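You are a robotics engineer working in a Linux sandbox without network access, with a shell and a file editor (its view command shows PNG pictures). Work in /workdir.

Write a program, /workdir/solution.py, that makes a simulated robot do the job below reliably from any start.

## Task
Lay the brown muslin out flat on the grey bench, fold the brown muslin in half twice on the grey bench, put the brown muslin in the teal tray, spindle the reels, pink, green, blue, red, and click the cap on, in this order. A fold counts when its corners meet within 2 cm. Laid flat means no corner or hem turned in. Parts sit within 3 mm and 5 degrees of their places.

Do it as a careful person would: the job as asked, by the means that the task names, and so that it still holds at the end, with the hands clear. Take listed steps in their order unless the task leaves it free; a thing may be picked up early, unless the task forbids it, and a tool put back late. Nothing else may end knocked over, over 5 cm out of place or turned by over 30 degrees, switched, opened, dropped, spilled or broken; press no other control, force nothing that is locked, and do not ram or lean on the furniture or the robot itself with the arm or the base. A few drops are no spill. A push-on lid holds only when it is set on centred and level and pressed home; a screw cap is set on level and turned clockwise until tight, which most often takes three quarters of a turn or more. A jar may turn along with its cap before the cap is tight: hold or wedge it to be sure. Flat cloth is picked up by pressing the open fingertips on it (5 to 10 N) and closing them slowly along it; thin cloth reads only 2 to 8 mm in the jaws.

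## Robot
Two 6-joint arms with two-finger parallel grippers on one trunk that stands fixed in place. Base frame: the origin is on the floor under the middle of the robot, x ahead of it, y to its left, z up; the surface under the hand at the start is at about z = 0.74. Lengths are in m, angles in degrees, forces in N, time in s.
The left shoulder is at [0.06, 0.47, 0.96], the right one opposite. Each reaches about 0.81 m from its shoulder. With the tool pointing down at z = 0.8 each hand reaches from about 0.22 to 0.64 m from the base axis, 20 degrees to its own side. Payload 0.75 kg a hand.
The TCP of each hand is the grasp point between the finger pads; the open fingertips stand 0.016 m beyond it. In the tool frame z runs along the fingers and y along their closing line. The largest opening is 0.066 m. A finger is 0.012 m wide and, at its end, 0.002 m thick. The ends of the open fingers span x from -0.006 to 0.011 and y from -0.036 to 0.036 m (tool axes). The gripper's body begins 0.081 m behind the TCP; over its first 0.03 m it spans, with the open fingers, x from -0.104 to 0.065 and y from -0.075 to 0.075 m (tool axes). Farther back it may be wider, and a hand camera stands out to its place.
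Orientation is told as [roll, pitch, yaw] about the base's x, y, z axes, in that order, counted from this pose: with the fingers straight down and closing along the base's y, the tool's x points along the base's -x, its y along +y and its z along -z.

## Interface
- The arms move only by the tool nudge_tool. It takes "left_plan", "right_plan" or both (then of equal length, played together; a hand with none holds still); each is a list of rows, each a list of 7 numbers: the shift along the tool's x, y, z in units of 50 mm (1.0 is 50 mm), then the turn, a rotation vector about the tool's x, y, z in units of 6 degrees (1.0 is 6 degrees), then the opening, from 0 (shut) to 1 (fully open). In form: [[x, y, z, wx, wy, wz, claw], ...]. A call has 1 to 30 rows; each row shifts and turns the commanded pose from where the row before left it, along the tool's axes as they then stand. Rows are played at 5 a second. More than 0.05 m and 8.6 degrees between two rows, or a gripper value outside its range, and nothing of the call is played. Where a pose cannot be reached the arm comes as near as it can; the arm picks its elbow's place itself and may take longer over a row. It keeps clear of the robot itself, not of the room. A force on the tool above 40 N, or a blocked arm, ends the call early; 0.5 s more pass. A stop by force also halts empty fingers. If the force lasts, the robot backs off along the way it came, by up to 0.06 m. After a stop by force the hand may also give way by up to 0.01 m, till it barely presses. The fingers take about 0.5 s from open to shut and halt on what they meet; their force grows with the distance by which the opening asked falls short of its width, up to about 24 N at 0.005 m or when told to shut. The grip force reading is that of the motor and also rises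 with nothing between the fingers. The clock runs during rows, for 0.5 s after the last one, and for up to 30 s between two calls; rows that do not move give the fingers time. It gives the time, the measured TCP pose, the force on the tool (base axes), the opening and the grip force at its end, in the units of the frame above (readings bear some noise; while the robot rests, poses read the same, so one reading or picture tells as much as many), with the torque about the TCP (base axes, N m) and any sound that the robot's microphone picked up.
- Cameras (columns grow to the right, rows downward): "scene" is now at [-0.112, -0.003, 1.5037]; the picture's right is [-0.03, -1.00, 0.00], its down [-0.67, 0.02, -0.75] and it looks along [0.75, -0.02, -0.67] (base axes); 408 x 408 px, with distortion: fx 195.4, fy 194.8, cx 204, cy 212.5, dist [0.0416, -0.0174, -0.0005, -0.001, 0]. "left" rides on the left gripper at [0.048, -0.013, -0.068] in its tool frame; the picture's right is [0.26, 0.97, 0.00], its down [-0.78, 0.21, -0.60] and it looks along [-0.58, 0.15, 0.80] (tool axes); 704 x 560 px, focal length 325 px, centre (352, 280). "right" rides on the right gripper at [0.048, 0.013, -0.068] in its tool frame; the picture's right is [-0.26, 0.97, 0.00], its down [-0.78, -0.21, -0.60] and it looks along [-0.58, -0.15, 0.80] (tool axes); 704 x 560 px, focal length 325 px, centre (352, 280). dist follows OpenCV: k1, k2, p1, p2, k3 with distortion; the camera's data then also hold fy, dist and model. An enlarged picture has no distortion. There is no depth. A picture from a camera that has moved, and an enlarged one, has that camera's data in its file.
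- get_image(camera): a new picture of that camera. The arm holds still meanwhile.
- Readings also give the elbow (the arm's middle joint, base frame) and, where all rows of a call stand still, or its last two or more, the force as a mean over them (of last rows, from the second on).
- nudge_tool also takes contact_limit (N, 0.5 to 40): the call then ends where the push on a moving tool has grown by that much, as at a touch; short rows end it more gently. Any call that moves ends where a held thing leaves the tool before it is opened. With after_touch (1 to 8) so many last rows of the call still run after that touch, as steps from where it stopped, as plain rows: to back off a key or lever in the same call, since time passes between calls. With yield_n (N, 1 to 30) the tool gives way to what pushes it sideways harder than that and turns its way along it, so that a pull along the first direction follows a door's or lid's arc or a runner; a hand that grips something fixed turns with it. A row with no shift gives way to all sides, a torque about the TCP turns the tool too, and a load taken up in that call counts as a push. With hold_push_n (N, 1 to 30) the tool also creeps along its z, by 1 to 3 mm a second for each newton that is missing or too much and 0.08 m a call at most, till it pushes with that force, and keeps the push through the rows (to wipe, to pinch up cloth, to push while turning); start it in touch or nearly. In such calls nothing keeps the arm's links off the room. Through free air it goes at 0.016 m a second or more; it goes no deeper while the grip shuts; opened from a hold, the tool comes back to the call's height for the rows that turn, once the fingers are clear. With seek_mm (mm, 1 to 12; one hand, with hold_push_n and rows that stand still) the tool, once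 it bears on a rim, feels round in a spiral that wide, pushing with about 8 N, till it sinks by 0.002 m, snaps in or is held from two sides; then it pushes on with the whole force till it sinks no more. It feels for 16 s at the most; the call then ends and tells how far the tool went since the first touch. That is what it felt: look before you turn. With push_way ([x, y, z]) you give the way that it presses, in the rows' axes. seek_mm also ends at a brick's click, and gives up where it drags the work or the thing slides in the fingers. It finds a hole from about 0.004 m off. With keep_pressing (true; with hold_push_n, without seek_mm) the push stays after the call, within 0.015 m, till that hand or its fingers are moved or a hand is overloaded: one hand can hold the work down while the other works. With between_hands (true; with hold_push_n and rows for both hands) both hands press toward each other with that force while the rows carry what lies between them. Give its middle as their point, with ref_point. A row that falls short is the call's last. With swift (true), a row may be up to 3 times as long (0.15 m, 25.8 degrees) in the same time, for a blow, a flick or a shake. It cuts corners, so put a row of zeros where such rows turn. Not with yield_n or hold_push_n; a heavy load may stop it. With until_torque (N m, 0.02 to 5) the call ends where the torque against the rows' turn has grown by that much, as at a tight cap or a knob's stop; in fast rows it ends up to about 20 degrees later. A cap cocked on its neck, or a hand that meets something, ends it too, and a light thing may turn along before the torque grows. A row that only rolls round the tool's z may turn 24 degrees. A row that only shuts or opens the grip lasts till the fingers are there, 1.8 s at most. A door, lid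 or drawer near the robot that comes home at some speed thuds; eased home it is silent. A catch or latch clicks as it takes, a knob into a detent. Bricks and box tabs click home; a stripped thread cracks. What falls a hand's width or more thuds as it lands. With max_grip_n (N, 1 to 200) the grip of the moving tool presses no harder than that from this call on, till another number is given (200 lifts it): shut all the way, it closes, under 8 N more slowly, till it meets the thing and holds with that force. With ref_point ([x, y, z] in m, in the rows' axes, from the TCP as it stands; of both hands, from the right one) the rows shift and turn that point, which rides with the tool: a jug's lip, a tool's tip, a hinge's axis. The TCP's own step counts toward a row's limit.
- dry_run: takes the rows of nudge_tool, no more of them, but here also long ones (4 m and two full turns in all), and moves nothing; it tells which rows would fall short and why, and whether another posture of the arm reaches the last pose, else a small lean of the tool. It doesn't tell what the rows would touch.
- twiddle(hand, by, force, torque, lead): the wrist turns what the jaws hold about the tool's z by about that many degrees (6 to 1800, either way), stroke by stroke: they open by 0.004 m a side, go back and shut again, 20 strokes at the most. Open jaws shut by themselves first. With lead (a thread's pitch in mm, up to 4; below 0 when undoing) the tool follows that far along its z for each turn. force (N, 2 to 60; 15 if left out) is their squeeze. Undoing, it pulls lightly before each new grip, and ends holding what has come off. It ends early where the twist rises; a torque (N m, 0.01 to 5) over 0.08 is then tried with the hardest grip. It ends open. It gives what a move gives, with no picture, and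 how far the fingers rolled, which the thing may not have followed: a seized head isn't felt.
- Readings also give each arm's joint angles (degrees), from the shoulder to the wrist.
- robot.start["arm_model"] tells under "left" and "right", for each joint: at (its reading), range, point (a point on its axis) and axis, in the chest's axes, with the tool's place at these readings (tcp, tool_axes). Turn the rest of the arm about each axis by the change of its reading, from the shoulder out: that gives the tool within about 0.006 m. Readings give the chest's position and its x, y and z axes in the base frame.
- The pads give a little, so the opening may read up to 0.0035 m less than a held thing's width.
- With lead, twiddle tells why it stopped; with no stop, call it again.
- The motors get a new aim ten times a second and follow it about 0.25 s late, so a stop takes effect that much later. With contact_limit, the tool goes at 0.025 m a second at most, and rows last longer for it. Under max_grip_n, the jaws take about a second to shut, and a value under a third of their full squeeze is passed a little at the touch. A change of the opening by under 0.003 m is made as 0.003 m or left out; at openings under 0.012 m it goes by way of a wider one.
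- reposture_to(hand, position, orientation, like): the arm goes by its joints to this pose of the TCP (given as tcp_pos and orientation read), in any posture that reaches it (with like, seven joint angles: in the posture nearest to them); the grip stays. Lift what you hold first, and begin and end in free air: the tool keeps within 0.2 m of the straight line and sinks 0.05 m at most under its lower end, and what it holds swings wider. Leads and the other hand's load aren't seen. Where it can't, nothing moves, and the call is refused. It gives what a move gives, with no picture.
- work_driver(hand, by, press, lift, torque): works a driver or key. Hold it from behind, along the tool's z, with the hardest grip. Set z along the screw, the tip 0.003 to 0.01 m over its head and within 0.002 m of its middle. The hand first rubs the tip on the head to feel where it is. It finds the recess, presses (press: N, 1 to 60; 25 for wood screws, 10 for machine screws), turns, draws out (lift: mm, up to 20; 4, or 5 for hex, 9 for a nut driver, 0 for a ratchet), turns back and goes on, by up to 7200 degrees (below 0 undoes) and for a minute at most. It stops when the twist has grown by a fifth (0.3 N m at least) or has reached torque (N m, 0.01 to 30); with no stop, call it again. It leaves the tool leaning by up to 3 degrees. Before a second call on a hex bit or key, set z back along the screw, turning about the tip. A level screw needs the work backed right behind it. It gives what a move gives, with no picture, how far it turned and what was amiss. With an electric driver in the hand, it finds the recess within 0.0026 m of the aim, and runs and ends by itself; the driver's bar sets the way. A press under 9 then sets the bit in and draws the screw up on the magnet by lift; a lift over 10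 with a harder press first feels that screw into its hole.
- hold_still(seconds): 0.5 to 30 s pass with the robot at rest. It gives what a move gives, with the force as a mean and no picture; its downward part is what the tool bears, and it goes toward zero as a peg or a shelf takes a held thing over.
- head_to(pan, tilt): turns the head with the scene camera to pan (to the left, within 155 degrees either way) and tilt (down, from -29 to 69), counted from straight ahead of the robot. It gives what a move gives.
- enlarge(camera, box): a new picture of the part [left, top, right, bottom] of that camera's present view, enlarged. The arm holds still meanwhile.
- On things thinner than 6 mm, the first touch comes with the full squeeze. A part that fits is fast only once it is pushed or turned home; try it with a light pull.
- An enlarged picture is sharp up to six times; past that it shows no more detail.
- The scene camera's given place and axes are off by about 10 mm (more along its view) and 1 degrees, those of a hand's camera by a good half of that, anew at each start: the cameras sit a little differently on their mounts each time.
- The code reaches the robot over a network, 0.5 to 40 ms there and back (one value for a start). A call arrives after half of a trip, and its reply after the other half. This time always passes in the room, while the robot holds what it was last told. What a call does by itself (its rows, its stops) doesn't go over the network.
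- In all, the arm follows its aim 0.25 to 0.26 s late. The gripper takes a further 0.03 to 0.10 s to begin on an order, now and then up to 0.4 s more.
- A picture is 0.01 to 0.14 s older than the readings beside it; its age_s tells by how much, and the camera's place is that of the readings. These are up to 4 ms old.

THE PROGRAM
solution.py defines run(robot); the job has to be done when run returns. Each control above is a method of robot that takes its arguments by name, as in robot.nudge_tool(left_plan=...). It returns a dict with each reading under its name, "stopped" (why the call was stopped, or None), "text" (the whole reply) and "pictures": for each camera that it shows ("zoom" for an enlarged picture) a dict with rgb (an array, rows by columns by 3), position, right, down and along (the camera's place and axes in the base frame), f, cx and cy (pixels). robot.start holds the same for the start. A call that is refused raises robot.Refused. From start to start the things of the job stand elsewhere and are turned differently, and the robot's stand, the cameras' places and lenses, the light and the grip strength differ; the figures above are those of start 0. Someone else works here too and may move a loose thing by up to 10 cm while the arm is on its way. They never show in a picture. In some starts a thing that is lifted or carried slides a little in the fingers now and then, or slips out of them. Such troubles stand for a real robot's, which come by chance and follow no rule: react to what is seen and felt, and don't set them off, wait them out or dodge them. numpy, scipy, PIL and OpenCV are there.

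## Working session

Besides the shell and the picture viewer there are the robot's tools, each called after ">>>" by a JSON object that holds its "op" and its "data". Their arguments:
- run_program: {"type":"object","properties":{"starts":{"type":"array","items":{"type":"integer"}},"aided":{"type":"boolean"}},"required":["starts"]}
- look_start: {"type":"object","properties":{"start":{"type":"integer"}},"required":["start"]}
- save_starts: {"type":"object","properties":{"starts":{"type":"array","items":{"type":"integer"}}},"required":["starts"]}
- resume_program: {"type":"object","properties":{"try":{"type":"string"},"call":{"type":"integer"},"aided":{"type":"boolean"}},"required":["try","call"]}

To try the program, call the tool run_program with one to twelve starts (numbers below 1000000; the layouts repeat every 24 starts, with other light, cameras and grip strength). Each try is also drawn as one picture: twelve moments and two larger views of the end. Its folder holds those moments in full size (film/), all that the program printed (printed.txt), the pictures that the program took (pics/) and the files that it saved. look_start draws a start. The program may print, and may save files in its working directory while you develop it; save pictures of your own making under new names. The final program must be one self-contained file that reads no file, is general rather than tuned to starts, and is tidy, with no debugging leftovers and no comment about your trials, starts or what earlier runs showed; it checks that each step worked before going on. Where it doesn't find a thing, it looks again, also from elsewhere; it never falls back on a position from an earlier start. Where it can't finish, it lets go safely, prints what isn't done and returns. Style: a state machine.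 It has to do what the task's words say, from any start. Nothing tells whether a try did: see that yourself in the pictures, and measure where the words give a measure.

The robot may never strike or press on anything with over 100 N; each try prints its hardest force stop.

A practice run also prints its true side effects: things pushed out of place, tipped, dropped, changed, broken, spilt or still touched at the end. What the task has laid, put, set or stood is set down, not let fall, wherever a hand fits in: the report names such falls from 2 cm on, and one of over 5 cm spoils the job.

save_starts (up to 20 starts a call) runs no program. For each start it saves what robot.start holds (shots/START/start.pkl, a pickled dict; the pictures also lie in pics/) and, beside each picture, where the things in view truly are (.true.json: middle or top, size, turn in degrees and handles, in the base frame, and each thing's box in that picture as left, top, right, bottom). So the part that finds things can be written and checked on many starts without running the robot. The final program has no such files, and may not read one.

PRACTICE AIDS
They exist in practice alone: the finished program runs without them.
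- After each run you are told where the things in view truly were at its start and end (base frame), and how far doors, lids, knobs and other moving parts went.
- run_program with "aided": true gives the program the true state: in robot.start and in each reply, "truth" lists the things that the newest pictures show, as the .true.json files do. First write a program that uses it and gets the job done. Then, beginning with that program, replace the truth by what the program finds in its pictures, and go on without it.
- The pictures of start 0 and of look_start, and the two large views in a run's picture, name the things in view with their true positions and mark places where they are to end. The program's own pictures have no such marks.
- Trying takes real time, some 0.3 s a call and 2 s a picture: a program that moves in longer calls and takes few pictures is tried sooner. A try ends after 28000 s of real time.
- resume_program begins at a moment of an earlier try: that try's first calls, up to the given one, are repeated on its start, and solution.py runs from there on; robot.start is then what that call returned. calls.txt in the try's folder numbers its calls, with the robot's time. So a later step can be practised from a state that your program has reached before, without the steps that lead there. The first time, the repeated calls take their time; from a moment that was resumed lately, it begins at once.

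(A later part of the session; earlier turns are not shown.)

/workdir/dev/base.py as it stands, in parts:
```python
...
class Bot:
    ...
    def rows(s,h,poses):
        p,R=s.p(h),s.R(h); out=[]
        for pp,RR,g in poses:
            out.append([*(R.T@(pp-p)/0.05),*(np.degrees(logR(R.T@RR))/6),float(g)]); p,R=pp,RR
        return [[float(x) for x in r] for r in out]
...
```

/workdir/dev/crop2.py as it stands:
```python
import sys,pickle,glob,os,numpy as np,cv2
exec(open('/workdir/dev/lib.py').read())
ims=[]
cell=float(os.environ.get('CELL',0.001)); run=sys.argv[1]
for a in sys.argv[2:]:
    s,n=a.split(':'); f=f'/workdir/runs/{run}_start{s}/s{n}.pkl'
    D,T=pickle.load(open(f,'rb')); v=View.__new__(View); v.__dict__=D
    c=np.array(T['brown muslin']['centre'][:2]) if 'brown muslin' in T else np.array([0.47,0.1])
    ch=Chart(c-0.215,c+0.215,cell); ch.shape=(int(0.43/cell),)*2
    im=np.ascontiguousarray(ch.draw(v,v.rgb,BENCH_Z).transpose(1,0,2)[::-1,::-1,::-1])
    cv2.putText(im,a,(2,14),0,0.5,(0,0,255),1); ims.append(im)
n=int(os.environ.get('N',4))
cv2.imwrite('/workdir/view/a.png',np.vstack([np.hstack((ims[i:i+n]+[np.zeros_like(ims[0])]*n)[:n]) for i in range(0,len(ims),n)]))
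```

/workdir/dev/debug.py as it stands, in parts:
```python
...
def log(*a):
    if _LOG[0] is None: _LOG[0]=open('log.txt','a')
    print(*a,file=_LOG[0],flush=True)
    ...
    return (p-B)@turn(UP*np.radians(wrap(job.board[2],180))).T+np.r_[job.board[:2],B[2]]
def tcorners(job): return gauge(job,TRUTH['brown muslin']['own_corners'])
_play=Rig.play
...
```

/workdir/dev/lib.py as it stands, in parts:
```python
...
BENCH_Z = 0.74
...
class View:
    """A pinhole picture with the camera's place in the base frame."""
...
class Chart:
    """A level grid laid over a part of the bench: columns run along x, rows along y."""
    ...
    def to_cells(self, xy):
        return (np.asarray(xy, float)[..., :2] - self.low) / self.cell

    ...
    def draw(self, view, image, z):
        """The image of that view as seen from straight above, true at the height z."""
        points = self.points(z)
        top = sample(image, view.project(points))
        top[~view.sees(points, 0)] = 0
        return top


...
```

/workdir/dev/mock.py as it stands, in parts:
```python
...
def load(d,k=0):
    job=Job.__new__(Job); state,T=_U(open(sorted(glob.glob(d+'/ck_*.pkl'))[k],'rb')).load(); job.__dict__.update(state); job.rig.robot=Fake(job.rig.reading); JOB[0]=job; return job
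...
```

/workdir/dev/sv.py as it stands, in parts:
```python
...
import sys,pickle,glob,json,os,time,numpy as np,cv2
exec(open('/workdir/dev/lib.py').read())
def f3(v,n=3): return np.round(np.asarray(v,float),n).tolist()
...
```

>>> {"op": "run_program", "data": {"starts": [0,1,2,3,7,12,14,25,26,28,31,44], "aided": true}}

```text
start 0: the program ran to its end; ended at 647 s after 400 calls; force stops 0; side effects: ck tray was pushed out of place; picture: runs/115_start0/film.png
truly, at the start (base frame, m): brown muslin middle [0.532, -0.039, 0.761], its own corners [[0.489, -0.046, 0.741], [0.537, -0.135, 0.744], [0.537, 0.036, 0.764], [0.536, 0.086, 0.741]], 18% lying open; grey bench top [0.68, 0.035, 0.74], turned -90.0 degrees; tray top [0.504, 0.28, 0.745], turned -84.0 degrees; pink lace reel middle [0.429, -0.33, 0.76], turned 25.0 degrees; green lace reel middle [0.359, -0.155, 0.756], turned -7.0 degrees; blue lace reel middle [0.46, -0.222, 0.76], turned -90.0 degrees; red lace reel middle [0.305, -0.319, 0.756], turned -143.0 degrees; wooden end cap middle [0.639, -0.286, 0.748], turned 97.0 degrees; small project board middle [0.47, -0.27, 0.744], turned -90.0 degrees; teal tray middle [0.504, 0.28, 0.755], turned -84.0 degrees; reel spindle middle [0.56, -0.245, 0.805], turned -90.0 degrees
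truly, at the end (base frame, m): brown muslin middle [0.558, 0.114, 0.747], its own corners [[0.375, 0.188, 0.741], [0.57, 0.31, 0.742], [0.47, -0.022, 0.742], [0.577, 0.112, 0.765]], 41% lying open; grey bench top [0.68, 0.035, 0.74], turned -90.0 degrees; tray top [0.416, 0.57, 0.745], turned -90.0 degrees; pink lace reel middle [0.429, -0.33, 0.76], turned 25.0 degrees; green lace reel middle [0.359, -0.155, 0.756], turned -7.0 degrees; blue lace reel middle [0.46, -0.222, 0.76], turned -90.0 degrees; red lace reel middle [0.305, -0.319, 0.756], turned -143.0 degrees; teal tray middle [0.416, 0.57, 0.755], turned -90.0 degrees; small project board middle [0.47, -0.27, 0.744], turned -90.0 degrees; reel spindle middle [0.56, -0.245, 0.805], turned -90.0 degrees; yellow t-shirt middle [0.643, 0.55, 0.772], its own corners (two of the hem, then the upper outer ends) [[0.564, 0.545, 0.741], [0.636, 0.553, 0.741], [0.692, 0.451, 0.741], [0.588, 0.626, 0.741]], the middle of its top edge [0.727, 0.527, 0.745], 20% lying open

start 1: the program ran to its end; ended at 652 s after 397 calls; force stops 0; side effects: ck tray was pushed out of place; picture: runs/115_start1/film.png
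truly, at the start (base frame, m): brown muslin middle [0.48, 0.016, 0.76], its own corners [[0.443, -0.01, 0.741], [0.496, -0.1, 0.745], [0.476, 0.095, 0.772], [0.447, 0.132, 0.742]], 20% lying open; grey bench top [0.68, 0.035, 0.74], turned -90.0 degrees; tray top [0.506, 0.293, 0.745], turned -91.0 degrees; pink lace reel middle [0.473, -0.341, 0.76], turned 76.0 degrees; green lace reel middle [0.354, -0.195, 0.76], turned -47.0 degrees; blue lace reel middle [0.304, -0.316, 0.756], turned -174.0 degrees; red lace reel middle [0.383, -0.383, 0.756], turned 93.0 degrees; wooden end cap middle [0.519, -0.163, 0.751], turned 178.0 degrees; small project board middle [0.47, -0.27, 0.744], turned -90.0 degrees; reel spindle middle [0.56, -0.245, 0.805], turned -90.0 degrees; teal tray middle [0.506, 0.293, 0.755], turned -91.0 degrees
truly, at the end (base frame, m): brown muslin middle [0.476, 0.127, 0.742], its own corners [[0.634, -0.056, 0.741], [0.306, -0.031, 0.749], [0.31, 0.315, 0.743], [0.648, 0.273, 0.756]], 94% lying open; grey bench top [0.68, 0.035, 0.74], turned -90.0 degrees; tray top [0.416, 0.574, 0.745], turned -89.0 degrees; pink lace reel middle [0.473, -0.341, 0.76], turned 76.0 degrees; green lace reel middle [0.354, -0.195, 0.76], turned -47.0 degrees; blue lace reel middle [0.304, -0.316, 0.756], turned -174.0 degrees; red lace reel middle [0.383, -0.383, 0.756], turned 93.0 degrees; wooden end cap middle [0.519, -0.163, 0.751], turned 178.0 degrees; teal tray middle [0.416, 0.574, 0.755], turned -89.0 degrees; small project board middle [0.47, -0.27, 0.744], turned -90.0 degrees; reel spindle middle [0.56, -0.245, 0.805], turned -90.0 degrees; yellow t-shirt middle [0.643, 0.55, 0.772], its own corners (two of the hem, then the upper outer ends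) [[0.564, 0.545, 0.741], [0.636, 0.553, 0.741], [0.692, 0.451, 0.741], [0.588, 0.626, 0.741]], the middle of its top edge [0.727, 0.527, 0.745], 20% lying open

start 2: the program ran to its end; ended at 648 s after 343 calls; force stops 1, the hardest at 49 N; side effects: ck tray was pushed out of place; ck tray is still touched; picture: runs/115_start2/film.png
truly, at the start (base frame, m): brown muslin middle [0.5, 0.065, 0.762], its own corners [[0.459, 0.047, 0.741], [0.488, -0.045, 0.751], [0.482, 0.107, 0.779], [0.511, 0.212, 0.774]], 21% lying open; grey bench top [0.63, 0.085, 0.74], turned -90.0 degrees; tray top [0.396, 0.291, 0.745], turned -95.0 degrees; pink lace reel middle [0.44, -0.332, 0.757], turned -127.0 degrees; green lace reel middle [0.287, -0.113, 0.757], turned -53.0 degrees; blue lace reel middle [0.394, -0.2, 0.76], turned -176.0 degrees; red lace reel middle [0.303, -0.245, 0.76], turned 113.0 degrees; wooden end cap middle [0.625, -0.27, 0.751], turned -59.0 degrees; small project board middle [0.42, -0.22, 0.744], turned -90.0 degrees; reel spindle middle [0.51, -0.195, 0.805], turned -90.0 degrees; teal tray middle [0.396, 0.291, 0.755], turned -95.0 degrees
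truly, at the end (base frame, m): brown muslin middle [0.469, 0.001, 0.749], its own corners [[0.437, 0.039, 0.743], [0.376, -0.051, 0.741], [0.375, 0.013, 0.741], [0.495, 0.037, 0.756]], 25% lying open; grey bench top [0.63, 0.085, 0.74], turned -90.0 degrees; tray top [0.338, 0.01, 0.792], turned -52.0 degrees; pink lace reel middle [0.44, -0.332, 0.757], turned -127.0 degrees; green lace reel middle [0.287, -0.113, 0.757], turned -53.0 degrees; blue lace reel middle [0.394, -0.2, 0.76], turned -176.0 degrees; red lace reel middle [0.303, -0.245, 0.76], turned 113.0 degrees; wooden end cap middle [0.625, -0.27, 0.751], turned -59.0 degrees; small project board middle [0.42, -0.22, 0.744], turned -90.0 degrees; reel spindle middle [0.51, -0.195, 0.805], turned -90.0 degrees; yellow t-shirt middle [0.593, 0.6, 0.772], its own corners (two of the hem, then the upper outer ends) [[0.514, 0.595, 0.741], [0.586, 0.604, 0.741], [0.642, 0.501, 0.741], [0.538, 0.676, 0.741]], the middle of its top edge [0.677, 0.577, 0.745], 20% lying open

start 3: the program ran to its end; ended at 235 s after 251 calls; force stops 0; side effects: ck tray was pushed out of place; picture: runs/115_start3/film.png
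truly, at the start (base frame, m): brown muslin middle [0.53, 0.102, 0.764], its own corners [[0.491, 0.093, 0.741], [0.502, 0.006, 0.745], [0.496, 0.15, 0.789], [0.52, 0.244, 0.746]], 19% lying open; tray top [0.429, 0.311, 0.745], turned -101.0 degrees; pink lace reel middle [0.403, -0.218, 0.76], turned -4.0 degrees; green lace reel middle [0.301, -0.189, 0.76], turned -166.0 degrees; blue lace reel middle [0.389, -0.111, 0.757], turned -77.0 degrees; red lace reel middle [0.415, -0.324, 0.757], turned 7.0 degrees; wooden end cap middle [0.52, -0.285, 0.757], turned -90.0 degrees; small project board middle [0.42, -0.22, 0.744], turned -90.0 degrees; reel spindle middle [0.51, -0.195, 0.805], turned -90.0 degrees; teal tray middle [0.429, 0.311, 0.755], turned -101.0 degrees
truly, at the end (base frame, m): brown muslin middle [0.379, 0.686, 0.768], its own corners [[0.402, 0.678, 0.753], [0.305, 0.687, 0.761], [0.433, 0.745, 0.78], [0.344, 0.727, 0.75]], 15% lying open; grey bench top [0.63, 0.085, 0.74], turned -90.0 degrees; tray top [0.344, 0.631, 0.757], turned 2.0 degrees; pink lace reel middle [0.403, -0.218, 0.76], turned -4.0 degrees; green lace reel middle [0.301, -0.189, 0.76], turned -166.0 degrees; blue lace reel middle [0.434, 0.517, 0.753], turned -52.0 degrees; red lace reel middle [0.415, -0.324, 0.757], turned 7.0 degrees; teal tray middle [0.344, 0.632, 0.767], turned 2.0 degrees; small project board middle [0.42, -0.22, 0.744], turned -90.0 degrees; reel spindle middle [0.51, -0.195, 0.805], turned -90.0 degrees; yellow t-shirt middle [0.593, 0.599, 0.772], its own corners (two of the hem, then the upper outer ends) [[0.514, 0.595, 0.741], [0.586, 0.603, 0.741], [0.642, 0.501, 0.741], [0.538, 0.676, 0.741]], the middle of its top edge [0.677, 0.577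, 0.745], 20% lying open
Gave up in 'move_tray_aside' (the muslin is not in sight). Not done: laying the muslin flat; folding it twice; putting it in the tray; putting the tray back; spindling the reels; clicking the cap on

start 7: the program ran to its end; ended at 676 s after 403 calls; force stops 0; side effects: ck tray was pushed out of place; picture: runs/115_start7/film.png
truly, at the start (base frame, m): brown muslin middle [0.558, -0.026, 0.764], its own corners [[0.521, -0.032, 0.741], [0.589, -0.116, 0.747], [0.533, 0.034, 0.784], [0.508, 0.091, 0.741]], 18% lying open; grey bench top [0.68, 0.035, 0.74], turned -90.0 degrees; tray top [0.477, 0.278, 0.745], turned -99.0 degrees; pink lace reel middle [0.453, -0.347, 0.76], turned 80.0 degrees; green lace reel middle [0.328, -0.155, 0.756], turned -33.0 degrees; blue lace reel middle [0.612, -0.324, 0.76], turned 91.0 degrees; red lace reel middle [0.31, -0.372, 0.757], turned 111.0 degrees; wooden end cap middle [0.449, -0.158, 0.748], turned -96.0 degrees; small project board middle [0.47, -0.27, 0.744], turned -90.0 degrees; reel spindle middle [0.56, -0.245, 0.805], turned -90.0 degrees; teal tray middle [0.477, 0.278, 0.755], turned -99.0 degrees
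truly, at the end (base frame, m): brown muslin middle [0.567, 0.152, 0.747], its own corners [[0.587, -0.053, 0.754], [0.557, 0.269, 0.757], [0.369, 0.252, 0.749], [0.595, 0.228, 0.742]], 34% lying open; grey bench top [0.68, 0.035, 0.74], turned -90.0 degrees; tray top [0.42, 0.569, 0.745], turned -90.0 degrees; pink lace reel middle [0.453, -0.347, 0.76], turned 80.0 degrees; green lace reel middle [0.328, -0.155, 0.756], turned -33.0 degrees; blue lace reel middle [0.612, -0.324, 0.76], turned 91.0 degrees; red lace reel middle [0.31, -0.372, 0.757], turned 111.0 degrees; wooden end cap middle [0.449, -0.158, 0.748], turned -96.0 degrees; teal tray middle [0.42, 0.569, 0.755], turned -90.0 degrees; small project board middle [0.47, -0.27, 0.744], turned -90.0 degrees; reel spindle middle [0.56, -0.245, 0.805], turned -90.0 degrees; yellow t-shirt middle [0.643, 0.55, 0.772], its own corners (two of the hem, then the upper outer ends) [[0.564, 0.545, 0.741], [0.636, 0.553, 0.741], [0.692, 0.451, 0.741], [0.588, 0.626, 0.741]], the middle of its top edge [0.727, 0.527, 0.745], 20% lying open

start 12: the program ran to its end; ended at 726 s after 451 calls; force stops 0; side effects: ck tray was pushed out of place; picture: runs/115_start12/film.png
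truly, at the start (base frame, m): brown muslin middle [0.494, 0.033, 0.765], its own corners [[0.455, 0.028, 0.743], [0.511, -0.055, 0.751], [0.499, 0.109, 0.772], [0.479, 0.162, 0.741]], 17% lying open; grey bench top [0.63, 0.085, 0.74], turned -90.0 degrees; tray top [0.469, 0.299, 0.745], turned -88.0 degrees; pink lace reel middle [0.295, -0.105, 0.756], turned 167.0 degrees; green lace reel middle [0.37, -0.334, 0.756], turned 179.0 degrees; blue lace reel middle [0.344, -0.193, 0.76], turned -66.0 degrees; red lace reel middle [0.32, -0.268, 0.76], turned -90.0 degrees; wooden end cap middle [0.37, -0.09, 0.749], turned -159.0 degrees; small project board middle [0.42, -0.22, 0.744], turned -90.0 degrees; reel spindle middle [0.51, -0.195, 0.805], turned -90.0 degrees; teal tray middle [0.469, 0.299, 0.755], turned -88.0 degrees
truly, at the end (base frame, m): brown muslin middle [0.457, 0.135, 0.743], its own corners [[0.324, 0.337, 0.746], [0.278, 0.007, 0.759], [0.518, -0.024, 0.757], [0.502, 0.253, 0.756]], 78% lying open; grey bench top [0.63, 0.085, 0.74], turned -90.0 degrees; tray top [0.367, 0.623, 0.745], turned -90.0 degrees; pink lace reel middle [0.295, -0.105, 0.756], turned 167.0 degrees; green lace reel middle [0.37, -0.334, 0.756], turned 179.0 degrees; blue lace reel middle [0.344, -0.193, 0.76], turned -66.0 degrees; red lace reel middle [0.32, -0.268, 0.76], turned -90.0 degrees; wooden end cap middle [0.37, -0.09, 0.749], turned -159.0 degrees; teal tray middle [0.367, 0.623, 0.755], turned -90.0 degrees; small project board middle [0.42, -0.22, 0.744], turned -90.0 degrees; reel spindle middle [0.51, -0.195, 0.805], turned -90.0 degrees; yellow t-shirt middle [0.593, 0.6, 0.772], its own corners (two of the hem, then the upper outer ends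) [[0.514, 0.595, 0.741], [0.586, 0.603, 0.741], [0.642, 0.501, 0.741], [0.538, 0.676, 0.741]], the middle of its top edge [0.677, 0.577, 0.745], 20% lying open

start 14: the program ran to its end; ended at 700 s after 424 calls; force stops 0; side effects: ck tray was pushed out of place; picture: runs/115_start14/film.png
truly, at the start (base frame, m): brown muslin middle [0.536, 0.073, 0.763], its own corners [[0.502, 0.062, 0.741], [0.557, -0.037, 0.756], [0.5, 0.121, 0.789], [0.489, 0.205, 0.746]], 18% lying open; grey bench top [0.68, 0.035, 0.74], turned -90.0 degrees; tray top [0.434, 0.324, 0.745], turned -90.0 degrees; pink lace reel middle [0.422, -0.282, 0.76], turned -176.0 degrees; green lace reel middle [0.311, -0.159, 0.756], turned -144.0 degrees; blue lace reel middle [0.392, -0.385, 0.756], turned -86.0 degrees; red lace reel middle [0.314, -0.298, 0.758], turned -81.0 degrees; wooden end cap middle [0.47, -0.183, 0.757], turned -60.0 degrees; small project board middle [0.47, -0.27, 0.744], turned -90.0 degrees; reel spindle middle [0.56, -0.245, 0.805], turned -90.0 degrees; teal tray middle [0.434, 0.324, 0.755], turned -90.0 degrees
truly, at the end (base frame, m): brown muslin middle [0.474, 0.118, 0.742], its own corners [[0.301, -0.052, 0.741], [0.65, -0.04, 0.741], [0.66, 0.281, 0.741], [0.305, 0.297, 0.742]], 95% lying open; grey bench top [0.68, 0.035, 0.74], turned -90.0 degrees; tray top [0.415, 0.58, 0.745], turned -89.0 degrees; pink lace reel middle [0.422, -0.282, 0.76], turned -176.0 degrees; green lace reel middle [0.311, -0.159, 0.756], turned -144.0 degrees; blue lace reel middle [0.392, -0.385, 0.756], turned -86.0 degrees; red lace reel middle [0.314, -0.298, 0.758], turned -81.0 degrees; wooden end cap middle [0.47, -0.183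, 0.757], turned -60.0 degrees; teal tray middle [0.415, 0.58, 0.755], turned -89.0 degrees; small project board middle [0.47, -0.27, 0.744], turned -90.0 degrees; reel spindle middle [0.56, -0.245, 0.805], turned -90.0 degrees; yellow t-shirt middle [0.643, 0.55, 0.772], its own corners (two of the hem, then the upper outer ends) [[0.564, 0.546, 0.741], [0.636, 0.553, 0.741], [0.692, 0.451, 0.741], [0.588, 0.626, 0.741]], the middle of its top edge [0.727, 0.527, 0.745], 20% lying open

start 25: the program ran to its end; ended at 613 s after 606 calls; force stops 0; side effects: none; picture: runs/115_start25/film.png
truly, at the start (base frame, m): brown muslin middle [0.48, 0.016, 0.76], its own corners [[0.443, -0.01, 0.741], [0.496, -0.1, 0.745], [0.476, 0.095, 0.772], [0.447, 0.132, 0.742]], 20% lying open; grey bench top [0.68, 0.035, 0.74], turned -90.0 degrees; tray top [0.506, 0.293, 0.745], turned -91.0 degrees; pink lace reel middle [0.473, -0.341, 0.76], turned 76.0 degrees; green lace reel middle [0.354, -0.195, 0.76], turned -47.0 degrees; blue lace reel middle [0.304, -0.316, 0.756], turned -174.0 degrees; red lace reel middle [0.383, -0.383, 0.756], turned 93.0 degrees; wooden end cap middle [0.519, -0.163, 0.751], turned 178.0 degrees; small project board middle [0.47, -0.27, 0.744], turned -90.0 degrees; reel spindle middle [0.56, -0.245, 0.805], turned -90.0 degrees
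truly, at the end (base frame, m): brown muslin middle [0.48, 0.016, 0.76], its own corners [[0.443, -0.01, 0.741], [0.496, -0.1, 0.745], [0.476, 0.095, 0.772], [0.447, 0.132, 0.742]], 20% lying open; grey bench top [0.68, 0.035, 0.74], turned -90.0 degrees; tray top [0.506, 0.293, 0.745], turned -91.0 degrees; pink lace reel middle [0.564, -0.244, 0.774], turned 99.0 degrees; green lace reel middle [0.564, -0.244, 0.796], turned -66.0 degrees; blue lace reel middle [0.563, -0.243, 0.818], turned -137.0 degrees; red lace reel middle [0.564, -0.245, 0.84], turned 100.0 degrees; wooden end cap middle [0.564, -0.244, 0.861], turned 130.0 degrees; small project board middle [0.471, -0.27, 0.744], turned -90.0 degrees; reel spindle middle [0.564, -0.244, 0.805], turned -90.0 degrees; teal tray middle [0.506, 0.293, 0.755], turned -91.0 degrees; yellow t-shirt middle [0.643, 0.549, 0.772], its own corners (two of the hem, then the upper outer ends) [[0.564, 0.545, 0.741], [0.636, 0.553, 0.741], [0.692, 0.451, 0.741], [0.588, 0.626, 0.741]], the middle of its top edge [0.727, 0.527, 0.745], 20% lying open
Gave up in 'check_cap' (the end of the spindle is not in sight). Not done: clicking the cap on

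start 26: the program ran to its end; ended at 343 s after 266 calls; force stops 0; side effects: none; picture: runs/115_start26/film.png
truly, at the start (base frame, m): brown muslin middle [0.5, 0.064, 0.762], its own corners [[0.459, 0.047, 0.741], [0.488, -0.046, 0.751], [0.482, 0.107, 0.779], [0.511, 0.212, 0.774]], 21% lying open; grey bench top [0.63, 0.085, 0.74], turned -90.0 degrees; tray top [0.396, 0.29, 0.745], turned -95.0 degrees; pink lace reel middle [0.44, -0.332, 0.757], turned -127.0 degrees; green lace reel middle [0.287, -0.113, 0.757], turned -53.0 degrees; blue lace reel middle [0.394, -0.2, 0.76], turned -176.0 degrees; red lace reel middle [0.303, -0.245, 0.76], turned 113.0 degrees; wooden end cap middle [0.625, -0.27, 0.751], turned -59.0 degrees; small project board middle [0.42, -0.22, 0.744], turned -90.0 degrees; reel spindle middle [0.51, -0.195, 0.805], turned -90.0 degrees; teal tray middle [0.396, 0.29, 0.755], turned -95.0 degrees
truly, at the end (base frame, m): brown muslin middle [0.5, 0.064, 0.762], its own corners [[0.459, 0.047, 0.741], [0.488, -0.046, 0.751], [0.482, 0.107, 0.779], [0.511, 0.212, 0.774]], 21% lying open; grey bench top [0.63, 0.085, 0.74], turned -90.0 degrees; tray top [0.396, 0.29, 0.745], turned -95.0 degrees; pink lace reel middle [0.51, -0.196, 0.774], turned -116.0 degrees; green lace reel middle [0.51, -0.196, 0.796], turned -77.0 degrees; blue lace reel middle [0.509, -0.195, 0.818], turned 160.0 degrees; red lace reel middle [0.509, -0.196, 0.84], turned 99.0 degrees; wooden end cap middle [0.51, -0.196, 0.861], turned -125.0 degrees; small project board middle [0.42, -0.22, 0.744], turned -90.0 degrees; teal tray middle [0.396, 0.29, 0.755], turned -95.0 degrees; reel spindle middle [0.51, -0.196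, 0.805], turned -89.0 degrees; yellow t-shirt middle [0.593, 0.599, 0.772], its own corners (two of the hem, then the upper outer ends) [[0.514, 0.595, 0.741], [0.586, 0.603, 0.741], [0.642, 0.501, 0.741], [0.538, 0.676, 0.741]], the middle of its top edge [0.677, 0.577, 0.745], 20% lying open

start 28: the program ran to its end; ended at 585 s after 421 calls; force stops 0; side effects: none; picture: runs/115_start28/film.png
truly, at the start (base frame, m): brown muslin middle [0.516, -0.039, 0.762], its own corners [[0.48, -0.024, 0.741], [0.483, -0.151, 0.745], [0.507, 0.025, 0.781], [0.584, 0.088, 0.741]], 19% lying open; grey bench top [0.68, 0.035, 0.74], turned -90.0 degrees; tray top [0.472, 0.279, 0.745], turned -68.0 degrees; pink lace reel middle [0.507, -0.347, 0.76], turned 81.0 degrees; green lace reel middle [0.311, -0.229, 0.758], turned -123.0 degrees; blue lace reel middle [0.453, -0.206, 0.76], turned -100.0 degrees; red lace reel middle [0.422, -0.308, 0.76], turned -35.0 degrees; wooden end cap middle [0.588, -0.315, 0.757], turned -99.0 degrees; small project board middle [0.47, -0.27, 0.744], turned -90.0 degrees; teal tray middle [0.472, 0.279, 0.755], turned -68.0 degrees; reel spindle middle [0.56, -0.245, 0.805], turned -90.0 degrees
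truly, at the end (base frame, m): brown muslin middle [0.516, -0.039, 0.762], its own corners [[0.48, -0.024, 0.741], [0.483, -0.151, 0.745], [0.507, 0.025, 0.781], [0.584, 0.088, 0.741]], 19% lying open; grey bench top [0.68, 0.035, 0.74], turned -90.0 degrees; tray top [0.472, 0.279, 0.745], turned -68.0 degrees; pink lace reel middle [0.566, -0.236, 0.774], turned 105.0 degrees; green lace reel middle [0.566, -0.237, 0.796], turned 130.0 degrees; blue lace reel middle [0.566, -0.237, 0.818], turned -123.0 degrees; red lace reel middle [0.566, -0.237, 0.84], turned -33.0 degrees; wooden end cap middle [0.566, -0.237, 0.861], turned 47.0 degrees; small project board middle [0.472, -0.269, 0.744], turned -90.0 degrees; reel spindle middle [0.566, -0.237, 0.805], turned -90.0 degrees; teal tray middle [0.472, 0.279, 0.755], turned -68.0 degrees; yellow t-shirt middle [0.643, 0.549, 0.772], its own corners (two of the hem, then the upper outer ends) [[0.564, 0.545, 0.741], [0.636, 0.553, 0.741], [0.692, 0.451, 0.741], [0.588, 0.626, 0.741]], the middle of its top edge [0.727, 0.527, 0.745], 20% lying open

start 31: the program ran to its end; ended at 249 s after 203 calls; force stops 0; side effects: none; picture: runs/115_start31/film.png
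truly, at the start (base frame, m): brown muslin middle [0.558, -0.026, 0.764], its own corners [[0.521, -0.032, 0.741], [0.589, -0.116, 0.747], [0.533, 0.034, 0.784], [0.508, 0.091, 0.741]], 18% lying open; grey bench top [0.68, 0.035, 0.74], turned -90.0 degrees; tray top [0.477, 0.278, 0.745], turned -99.0 degrees; pink lace reel middle [0.453, -0.347, 0.76], turned 80.0 degrees; green lace reel middle [0.328, -0.155, 0.756], turned -33.0 degrees; blue lace reel middle [0.612, -0.324, 0.76], turned 91.0 degrees; red lace reel middle [0.31, -0.372, 0.757], turned 111.0 degrees; wooden end cap middle [0.449, -0.158, 0.748], turned -96.0 degrees; small project board middle [0.47, -0.27, 0.744], turned -90.0 degrees; reel spindle middle [0.56, -0.245, 0.805], turned -90.0 degrees; teal tray middle [0.477, 0.278, 0.755], turned -99.0 degrees
truly, at the end (base frame, m): brown muslin middle [0.558, -0.026, 0.764], its own corners [[0.521, -0.032, 0.741], [0.589, -0.116, 0.747], [0.533, 0.034, 0.784], [0.508, 0.091, 0.741]], 18% lying open; grey bench top [0.68, 0.035, 0.74], turned -90.0 degrees; tray top [0.477, 0.278, 0.745], turned -99.0 degrees; pink lace reel middle [0.561, -0.244, 0.774], turned 86.0 degrees; green lace reel middle [0.561, -0.244, 0.796], turned -58.0 degrees; blue lace reel middle [0.56, -0.244, 0.818], turned 92.0 degrees; red lace reel middle [0.56, -0.244, 0.84], turned 41.0 degrees; wooden end cap middle [0.561, -0.244, 0.86], turned -136.0 degrees; small project board middle [0.47, -0.27, 0.744], turned -90.0 degrees; reel spindle middle [0.561, -0.244, 0.805], turned -91.0 degrees; teal tray middle [0.477, 0.278, 0.755], turned -99.0 degrees; yellow t-shirt middle [0.643, 0.549, 0.772], its own corners (two of the hem, then the upper outer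 ends) [[0.564, 0.545, 0.741], [0.636, 0.553, 0.741], [0.692, 0.451, 0.741], [0.588, 0.626, 0.741]], the middle of its top edge [0.727, 0.527, 0.745], 20% lying open

start 44: the program ran to its end; ended at 357 s after 274 calls; force stops 0; side effects: none; picture: runs/115_start44/film.png
truly, at the start (base frame, m): brown muslin middle [0.53, 0.101, 0.764], its own corners [[0.493, 0.093, 0.741], [0.552, -0.003, 0.757], [0.513, 0.171, 0.765], [0.495, 0.212, 0.775]], 17% lying open; tray top [0.447, 0.331, 0.745], turned -82.0 degrees; pink lace reel middle [0.407, -0.306, 0.76], turned -104.0 degrees; green lace reel middle [0.397, -0.206, 0.76], turned -52.0 degrees; blue lace reel middle [0.404, -0.112, 0.757], turned -173.0 degrees; red lace reel middle [0.307, -0.249, 0.76], turned 153.0 degrees; wooden end cap middle [0.603, -0.273, 0.749], turned 30.0 degrees; small project board middle [0.42, -0.22, 0.744], turned -90.0 degrees; reel spindle middle [0.51, -0.195, 0.805], turned -90.0 degrees; teal tray middle [0.447, 0.331, 0.755], turned -82.0 degrees
truly, at the end (base frame, m): brown muslin middle [0.53, 0.101, 0.764], its own corners [[0.493, 0.093, 0.741], [0.552, -0.003, 0.757], [0.513, 0.171, 0.765], [0.495, 0.212, 0.775]], 17% lying open; grey bench top [0.63, 0.085, 0.74], turned -90.0 degrees; tray top [0.447, 0.331, 0.745], turned -82.0 degrees; pink lace reel middle [0.51, -0.195, 0.774], turned -98.0 degrees; green lace reel middle [0.511, -0.194, 0.796], turned -88.0 degrees; blue lace reel middle [0.511, -0.195, 0.818], turned 172.0 degrees; red lace reel middle [0.51, -0.194, 0.84], turned 142.0 degrees; wooden end cap middle [0.51, -0.195, 0.861], turned -125.0 degrees; small project board middle [0.42, -0.22, 0.744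], turned -90.0 degrees; teal tray middle [0.447, 0.331, 0.755], turned -82.0 degrees; reel spindle middle [0.51, -0.195, 0.805], turned -90.0 degrees; yellow t-shirt middle [0.593, 0.599, 0.772], its own corners (two of the hem, then the upper outer ends) [[0.514, 0.595, 0.741], [0.586, 0.603, 0.741], [0.642, 0.501, 0.741], [0.538, 0.676, 0.741]], the middle of its top edge [0.677, 0.577, 0.745], 20% lying open
```

```bash
cd /workdir; for s in 0 1 2 3 7 12 14; do echo "== $s"; grep -E 'TROUBLE|STOP|Trace|trail|lay |share|pressed|shut|drawn' runs/115_start$s/log.txt | awk '/share/{printf "%s:%s ",$1,$3; next} /pressed/{printf "%s ",$2; next} /shut/{printf "%s(%s) ",substr($4,1,1),substr($NF,2); next} /drawn/{print "DRAWN";next} {$1=$1; print substr($0,1,90)}'; done
```

```text
== 0
s047:0.19 s058:0.19 across STOP 67 stopped in row 6 (left hand): the held thing left the tool; the commanded pose is 
l(0.0016) s074:0.41 trail 0.417 2
on STOP 84 stopped in row 3 (right hand): the held thing left the tool; the commanded pose is
r(0.0) on r(0.0016) s106:0.51 edge l(0.002) lay rough 0.219
s129:0.59 across l(0.0016) s143:0.36 trail 0.38 2
on r(0.002) s167:0.5 edge l(0.002) lay rough 0.265
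s190:0.61 on l(0.002) on r(0.0027) lay rough 0.199
TROUBLE spread the right hand cannot reach [0.6 0.04 0.75]
s217:0.39 across l(0.002) s229:0.47 trail 0.419 2
on r(0.002) s252:0.57 edge l(0.002) lay rough 0.278
s273:0.43 across l(0.002) s286:0.35 trail 0.391 2
on r(0.0) on r(0.002) s318:0.48 edge l(0.002) lay rough 0.261
s338:0.36 across STOP 345 stopped in row 9 (left hand): the held thing left the tool; the commanded pose is
l(0.002) s352:0.33 trail 0.333 2
on r(0.002) s379:0.58 edge l(0.002) lay rough 0.277
== 1
s047:0.2 s059:0.2 across l(0.0012) s074:0.44 trail 0.384 2
on r(0.0018) s100:0.56 edge l(0.0023) lay rough 0.284
s119:0.41 across l(0.0016) s133:0.31 trail 0.34 2
on r(0.0021) s155:0.63 edge l(0.0018) lay rough 0.303
s175:0.45 across STOP 185 stopped in row 7 (left hand): the held thing left the tool; the commanded pose is
l(0.0018) s192:0.35 trail 0.325 2
on r(0.0021) s218:0.45 edge l(0.0018) lay rough 0.233
s239:0.33 across STOP 248 stopped in row 9 (left hand): the held thing left the tool; the commanded pose is
l(0.0016) s255:0.38 trail 0.333 2
on r(0.0018) s282:0.47 edge l(0.0023) lay rough 0.282
s302:0.36 across l(0.0018) s315:0.38 trail 0.323 2
on r(0.0014) s342:0.41 edge l(0.0018) lay rough 0.252
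s364:0.88 edge l(0.0021) edge r(0.0018) lay fine 0.32
s386:0.57 DRAWN
== 2
s047:0.22 across l(0.0067) s067:0.05 STOP 74 stopped in row 3 (left hand): the force on the tool passed its limit at 49 N (the 
TROUBLE move_tray_aside the fingers missed the tray's wall
s081:0.08 TROUBLE move_tray_aside the muslin is not where it was seen
s087:0.08 TROUBLE move_tray_aside the muslin is not where it was seen
s093:0.08 TROUBLE move_tray_aside the muslin is not where it was seen
s099:0.08 TROUBLE move_tray_aside the muslin is not where it was seen
s105:0.08 TROUBLE move_tray_aside the muslin is not where it was seen
s111:0.08 TROUBLE move_tray_aside the muslin is not where it was seen
s117:0.08 TROUBLE move_tray_aside the muslin is not where it was seen
s123:0.08 TROUBLE move_tray_aside the muslin is not where it was seen
s129:0.08 TROUBLE move_tray_aside the muslin is not where it was seen
s135:0.08 TROUBLE move_tray_aside the muslin is not where it was seen
s141:0.08 TROUBLE move_tray_aside the muslin is not where it was seen
s147:0.08 TROUBLE move_tray_aside the muslin is not where it was seen
s153:0.08 TROUBLE move_tray_aside the muslin is not where it was seen
s159:0.08 TROUBLE move_tray_aside the muslin is not where it was seen
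s165:0.08 TROUBLE move_tray_aside the muslin is not where it was seen
s171:0.08 TROUBLE move_tray_aside the muslin is not where it was seen
s177:0.08 TROUBLE move_tray_aside the muslin is not where it was seen
s183:0.08 TROUBLE move_tray_aside the muslin is not where it was seen
s189:0.08 TROUBLE move_tray_aside the muslin is not where it was seen
s195:0.08 TROUBLE move_tray_aside the muslin is not where it was seen
s201:0.08 TROUBLE move_tray_aside the muslin is not where it was seen
s207:0.08 TROUBLE move_tray_aside the muslin is not where it was seen
s213:0.08 TROUBLE move_tray_aside the muslin is not where it was seen
s219:0.08 TROUBLE move_tray_aside the muslin is not where it was seen
s225:0.08 TROUBLE move_tray_aside the muslin is not where it was seen
s231:0.08 TROUBLE move_tray_aside the muslin is not where it was seen
s237:0.08 TROUBLE move_tray_aside the muslin is not where it was seen
s243:0.08 TROUBLE move_tray_aside the muslin is not where it was seen
s249:0.08 TROUBLE move_tray_aside the muslin is not where it was seen
s255:0.08 TROUBLE move_tray_aside the muslin is not where it was seen
s261:0.08 TROUBLE move_tray_aside the muslin is not where it was seen
s267:0.08 TROUBLE move_tray_aside the muslin is not where it was seen
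s273:0.08 TROUBLE move_tray_aside the muslin is not where it was seen
s279:0.08 TROUBLE move_tray_aside the muslin is not where it was seen
s285:0.08 TROUBLE move_tray_aside the muslin is not where it was seen
s291:0.08 TROUBLE move_tray_aside the muslin is not where it was seen
s297:0.08 TROUBLE move_tray_aside the muslin is not where it was seen
s303:0.08 TROUBLE move_tray_aside the muslin is not where it was seen
s309:0.08 TROUBLE move_tray_aside the muslin is not where it was seen
s315:0.08 TROUBLE move_tray_aside the muslin is not where it was seen
s321:0.08 TROUBLE move_tray_aside the muslin is not where it was seen
s327:0.08 TROUBLE move_tray_aside the muslin is not where it was seen
s333:0.08 TROUBLE move_tray_aside the muslin is not where it was seen
s339:0.08 TROUBLE move_tray_aside the muslin is not where it was seen
== 3
s047:0.21 on l(0.0076) s068:0.08 TROUBLE move_tray_aside the fingers missed the tray's wall
s079:0.17 across l(0.0017) s100:0.17 TROUBLE move_tray_aside the muslin is not in sight
TROUBLE move_tray_aside the muslin is not in sight
TROUBLE move_tray_aside the muslin is not in sight
TROUBLE move_tray_aside the muslin is not in sight
TROUBLE move_tray_aside the muslin is not in sight
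TROUBLE move_tray_aside the muslin is not in sight
TROUBLE move_tray_aside the muslin is not in sight
TROUBLE move_tray_aside the muslin is not in sight
TROUBLE move_tray_aside the muslin is not in sight
TROUBLE move_tray_aside the muslin is not in sight
TROUBLE move_tray_aside the muslin is not in sight
TROUBLE move_tray_aside the muslin is not in sight
TROUBLE move_tray_aside the muslin is not in sight
TROUBLE move_tray_aside the muslin is not in sight
TROUBLE move_tray_aside the muslin is not in sight
TROUBLE move_tray_aside the muslin is not in sight
TROUBLE move_tray_aside the muslin is not in sight
TROUBLE move_tray_aside the muslin is not in sight
TROUBLE move_tray_aside the muslin is not in sight
TROUBLE move_tray_aside the muslin is not in sight
TROUBLE move_tray_aside the muslin is not in sight
TROUBLE move_tray_aside the muslin is not in sight
TROUBLE move_tray_aside the muslin is not in sight
TROUBLE move_tray_aside the muslin is not in sight
TROUBLE move_tray_aside the muslin is not in sight
TROUBLE move_tray_aside the muslin is not in sight
TROUBLE move_tray_aside the muslin is not in sight
TROUBLE move_tray_aside the muslin is not in sight
TROUBLE move_tray_aside the muslin is not in sight
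TROUBLE move_tray_aside the muslin is not in sight
TROUBLE move_tray_aside the muslin is not in sight
TROUBLE move_tray_aside the muslin is not in sight
TROUBLE move_tray_aside the muslin is not in sight
TROUBLE move_tray_aside the muslin is not in sight
TROUBLE move_tray_aside the muslin is not in sight
TROUBLE move_tray_aside the muslin is not in sight
TROUBLE move_tray_aside the muslin is not in sight
TROUBLE move_tray_aside the muslin is not in sight
TROUBLE move_tray_aside the muslin is not in sight
TROUBLE move_tray_aside the muslin is not in sight
TROUBLE move_tray_aside the muslin is not in sight
TROUBLE move_tray_aside the muslin is not in sight
TROUBLE move_tray_aside the muslin is not in sight
TROUBLE move_tray_aside the muslin is not in sight
TROUBLE move_tray_aside the muslin is not in sight
TROUBLE move_tray_aside the muslin is not in sight
== 7
s047:0.2 s060:0.2 across l(0.0016) s074:0.49 trail 0.431 2
on r(0.0016) s095:0.5 edge l(0.0016) lay rough 0.269
s117:0.34 across l(0.0098) s129:0.53 trail 0.427 2
on r(0.0016) s152:0.44 edge l(0.0021) lay rough 0.241
s175:0.36 across l(0.0016) s188:0.33 trail 0.41 2
on r(0.002) s210:0.38 edge l(0.002) lay rough 0.222
s232:0.33 across l(0.0013) s244:0.27 trail 0.313 2
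on r(0.0019) s270:0.6 edge l(0.0018) lay rough 0.311
s287:0.55 across l(0.0016) s300:0.32 trail 0.374 2
on r(0.0088) s322:0.46 edge l(0.0018) lay rough 0.28
s344:0.38 across STOP 351 stopped in row 9 (left hand): the held thing left the tool; the commanded pose is
l(0.0016) s358:0.34 trail 0.421 2
on r(0.0018) s381:0.43 edge l(0.0022) lay rough 0.239
== 12
s047:0.18 s060:0.18 across l(0.001) s076:0.38 trail 0.368 2
on r(0.0019) s103:0.63 edge l(0.0019) lay rough 0.307
s123:0.44 across l(0.0016) s137:0.39 trail 0.347 2
on r(0.0019) s163:0.43 edge l(0.0019) lay rough 0.297
s181:0.65 on l(0.0018) on r(0.0018) lay rough 0.27
s215:0.8 edge l(0.0019) edge r(0.0019) lay fine 0.321
s235:0.54 DRAWN
s248:0.96 edge l(0.0018) edge r(0.0019) lay fine 0.319
s270:0.53 DRAWN
s283:0.96 s284:0.96 edge l(0.0019) edge r(0.0018) s313:0.5 edge l(0.0018) r(0.0029) s348:0.27 s350:0.27 across l(0.0019) s364:0.16 trail 0.157 0
s369:0.15 across l(0.0022) s382:0.23 trail 0.227 0
s387:0.21 across l(0.0014) s401:0.36 trail 0.316 2
on r(0.0021) s430:0.46 edge l(0.0018) lay rough 0.233
== 14
s047:0.21 across STOP 56 stopped in row 9 (right hand): the held thing left the tool; the commanded pose is
r(0.0016) s068:0.19 s079:0.19 across l(0.0016) s094:0.32 trail 0.288 2
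s099:0.31 on l(0.0018) s115:0.36 trail 0.241 2
s120:0.36 across l(0.0009) s134:0.48 trail 0.378 2
on r(0.0018) s157:0.51 edge l(0.0019) lay rough 0.284
s176:0.75 edge l(0.0019) edge r(0.0018) lay fine 0.321
s197:0.57 DRAWN
s210:0.95 edge l(0.0019) edge r(0.0019) lay fine 0.325
s233:0.59 DRAWN
s246:0.97 edge l(0.0019) edge r(0.0018) lay fine 0.324
s268:0.59 DRAWN
s281:0.96 edge l(0.0019) edge r(0.0018) lay fine 0.325
s305:0.56 DRAWN
s318:0.96 edge l(0.0019) edge r(0.0016) lay fine 0.327
s341:0.6 DRAWN
s354:0.96 edge l(0.0019) edge r(0.002) lay fine 0.325
s377:0.56 DRAWN
s390:0.96 edge l(0.0018) edge r(0.0023) lay fine 0.327
s413:0.56 DRAWN
```

```bash
cd /workdir; export OMP_NUM_THREADS=1; N=6 CELL=0.0016 python dev/crop2.py 115 0:074 0:106 0:129 1:074 1:100 1:119 7:074 7:095 7:117 12:076 12:103 12:123 14:134 14:157 14:176 1:133 1:155 1:175 0:143 0:167 0:190 7:244 7:270 7:287
```

```text
(no output)
```

View /workdir/view/a.png

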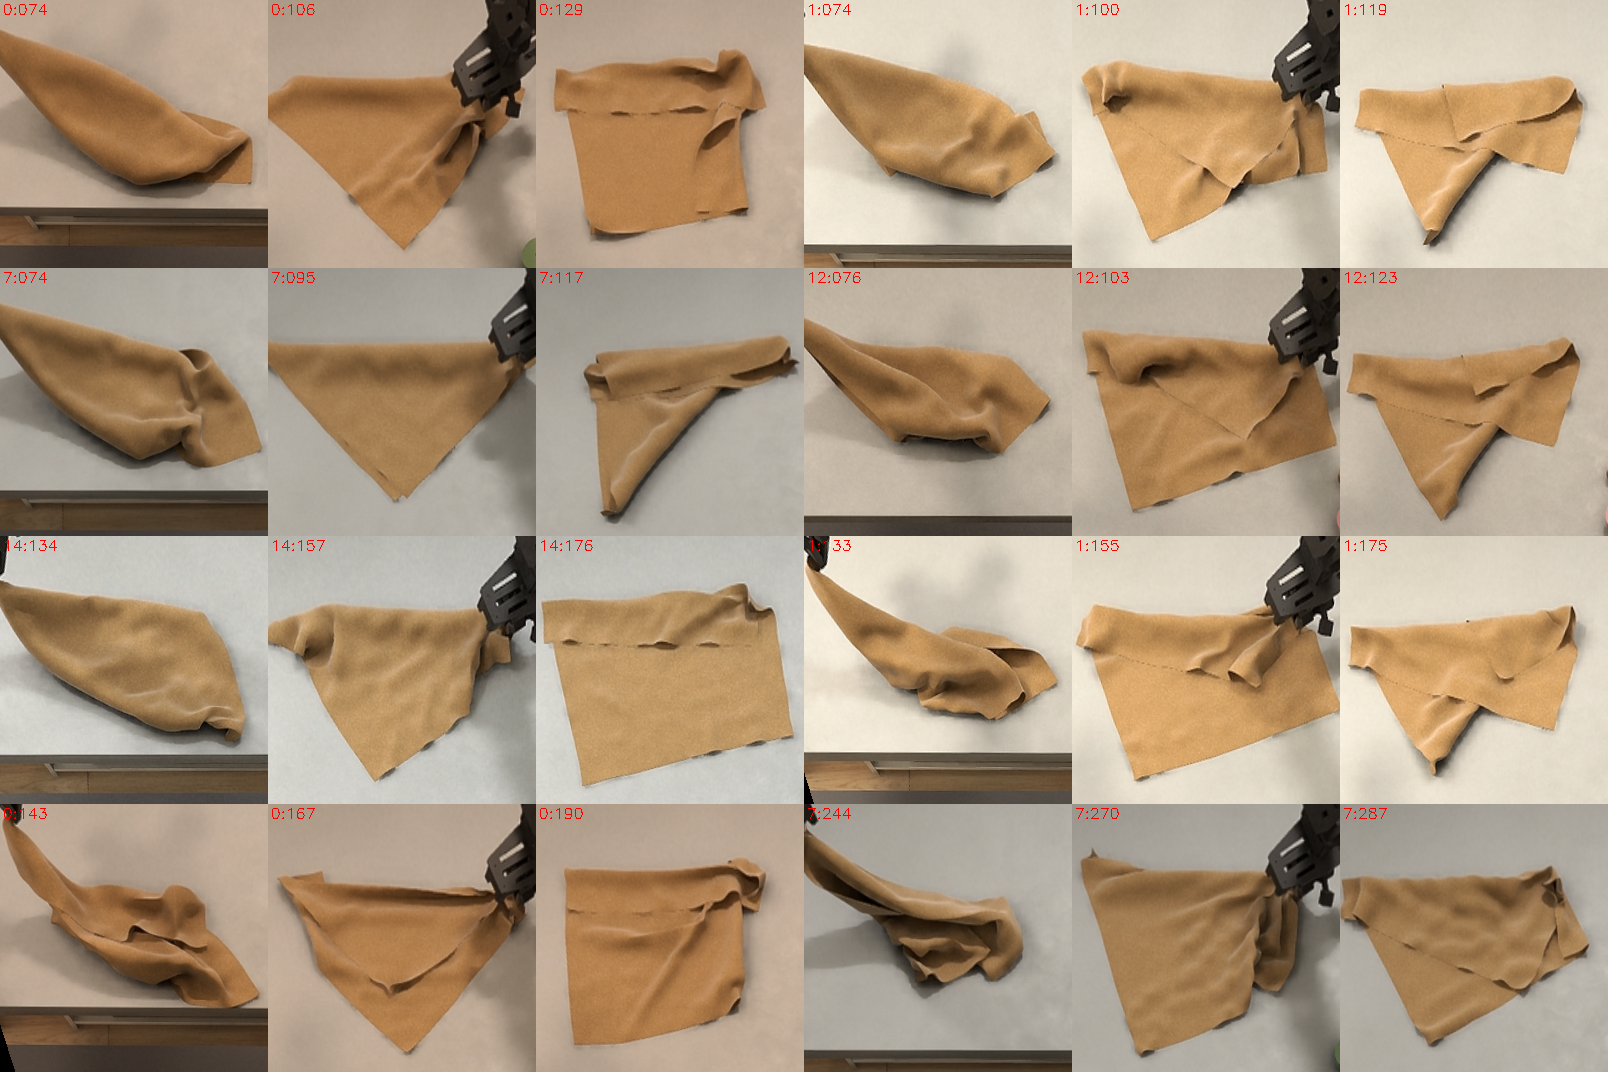

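```bash
cd /workdir; export OMP_NUM_THREADS=1; cat > dev/cyc.py <<'E'
# each cycle: trail (with the right hand's spot), triangle (left hand's spot), rough lay
import sys,pickle,glob,os,re,numpy as np,cv2
exec(open('/workdir/dev/lib.py').read())
cell=float(os.environ.get('CELL',0.0025)); rows=[]
def crop(d,n,spots,tag):
    D,T=pickle.load(open(f'{d}/{n}.pkl','rb')); v=View.__new__(View); v.__dict__=D
    c=np.array(T['brown muslin']['centre'][:2]); ch=Chart(c-(0.19,0.26),c+(0.19,0.26),cell); ch.shape=(int(0.52/cell),int(0.38/cell))
    im=ch.draw(v,v.rgb,BENCH_Z)
    for p in np.array(T['brown muslin']['own_corners']): cv2.circle(im,tuple(int(a) for a in ch.to_cells(p)),2,(0,0,255),-1)
    for p in spots: cv2.circle(im,tuple(int(a) for a in ch.to_cells(p)),4,(255,0,0),1)
    im=np.ascontiguousarray(im.transpose(1,0,2)[::-1,::-1,::-1]); cv2.putText(im,tag,(2,12),0,0.4,(0,0,255),1); return im
for d in sys.argv[1:]:
    ev=[]
    for l in open(d+'/log.txt'):
        if re.match(r's\d+ share',l): ev.append([l.split()[0],[],''])
        elif l.startswith('  pressed') and ev: ev[-1][1].append(eval(re.search(r'\[[^\]]*\]',l).group()))
        elif l.startswith('  trail') and ev: ev[-1][2]='t'
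        elif l.startswith('  lay rough') and ev: ev[-1][2]='r'
    for i in range(len(ev)-2):
        if ev[i][2]=='t' and ev[i+1][2]=='r': rows+=[crop(d,e[0],e[1],d.split('/')[-1].replace('_start',' ')+':'+e[0][1:]) for e in ev[i:i+3]]
n=int(os.environ.get('N',9))
cv2.imwrite('/workdir/view/a.png',np.vstack([np.hstack((rows[i:i+n]+[np.zeros_like(rows[0])]*n)[:n]) for i in range(0,len(rows),n)]))
E
python dev/cyc.py runs/115_start{0,1,7,12,14} runs/114_start{0,1,2,3,7,12}
```

```text
(no output)
```

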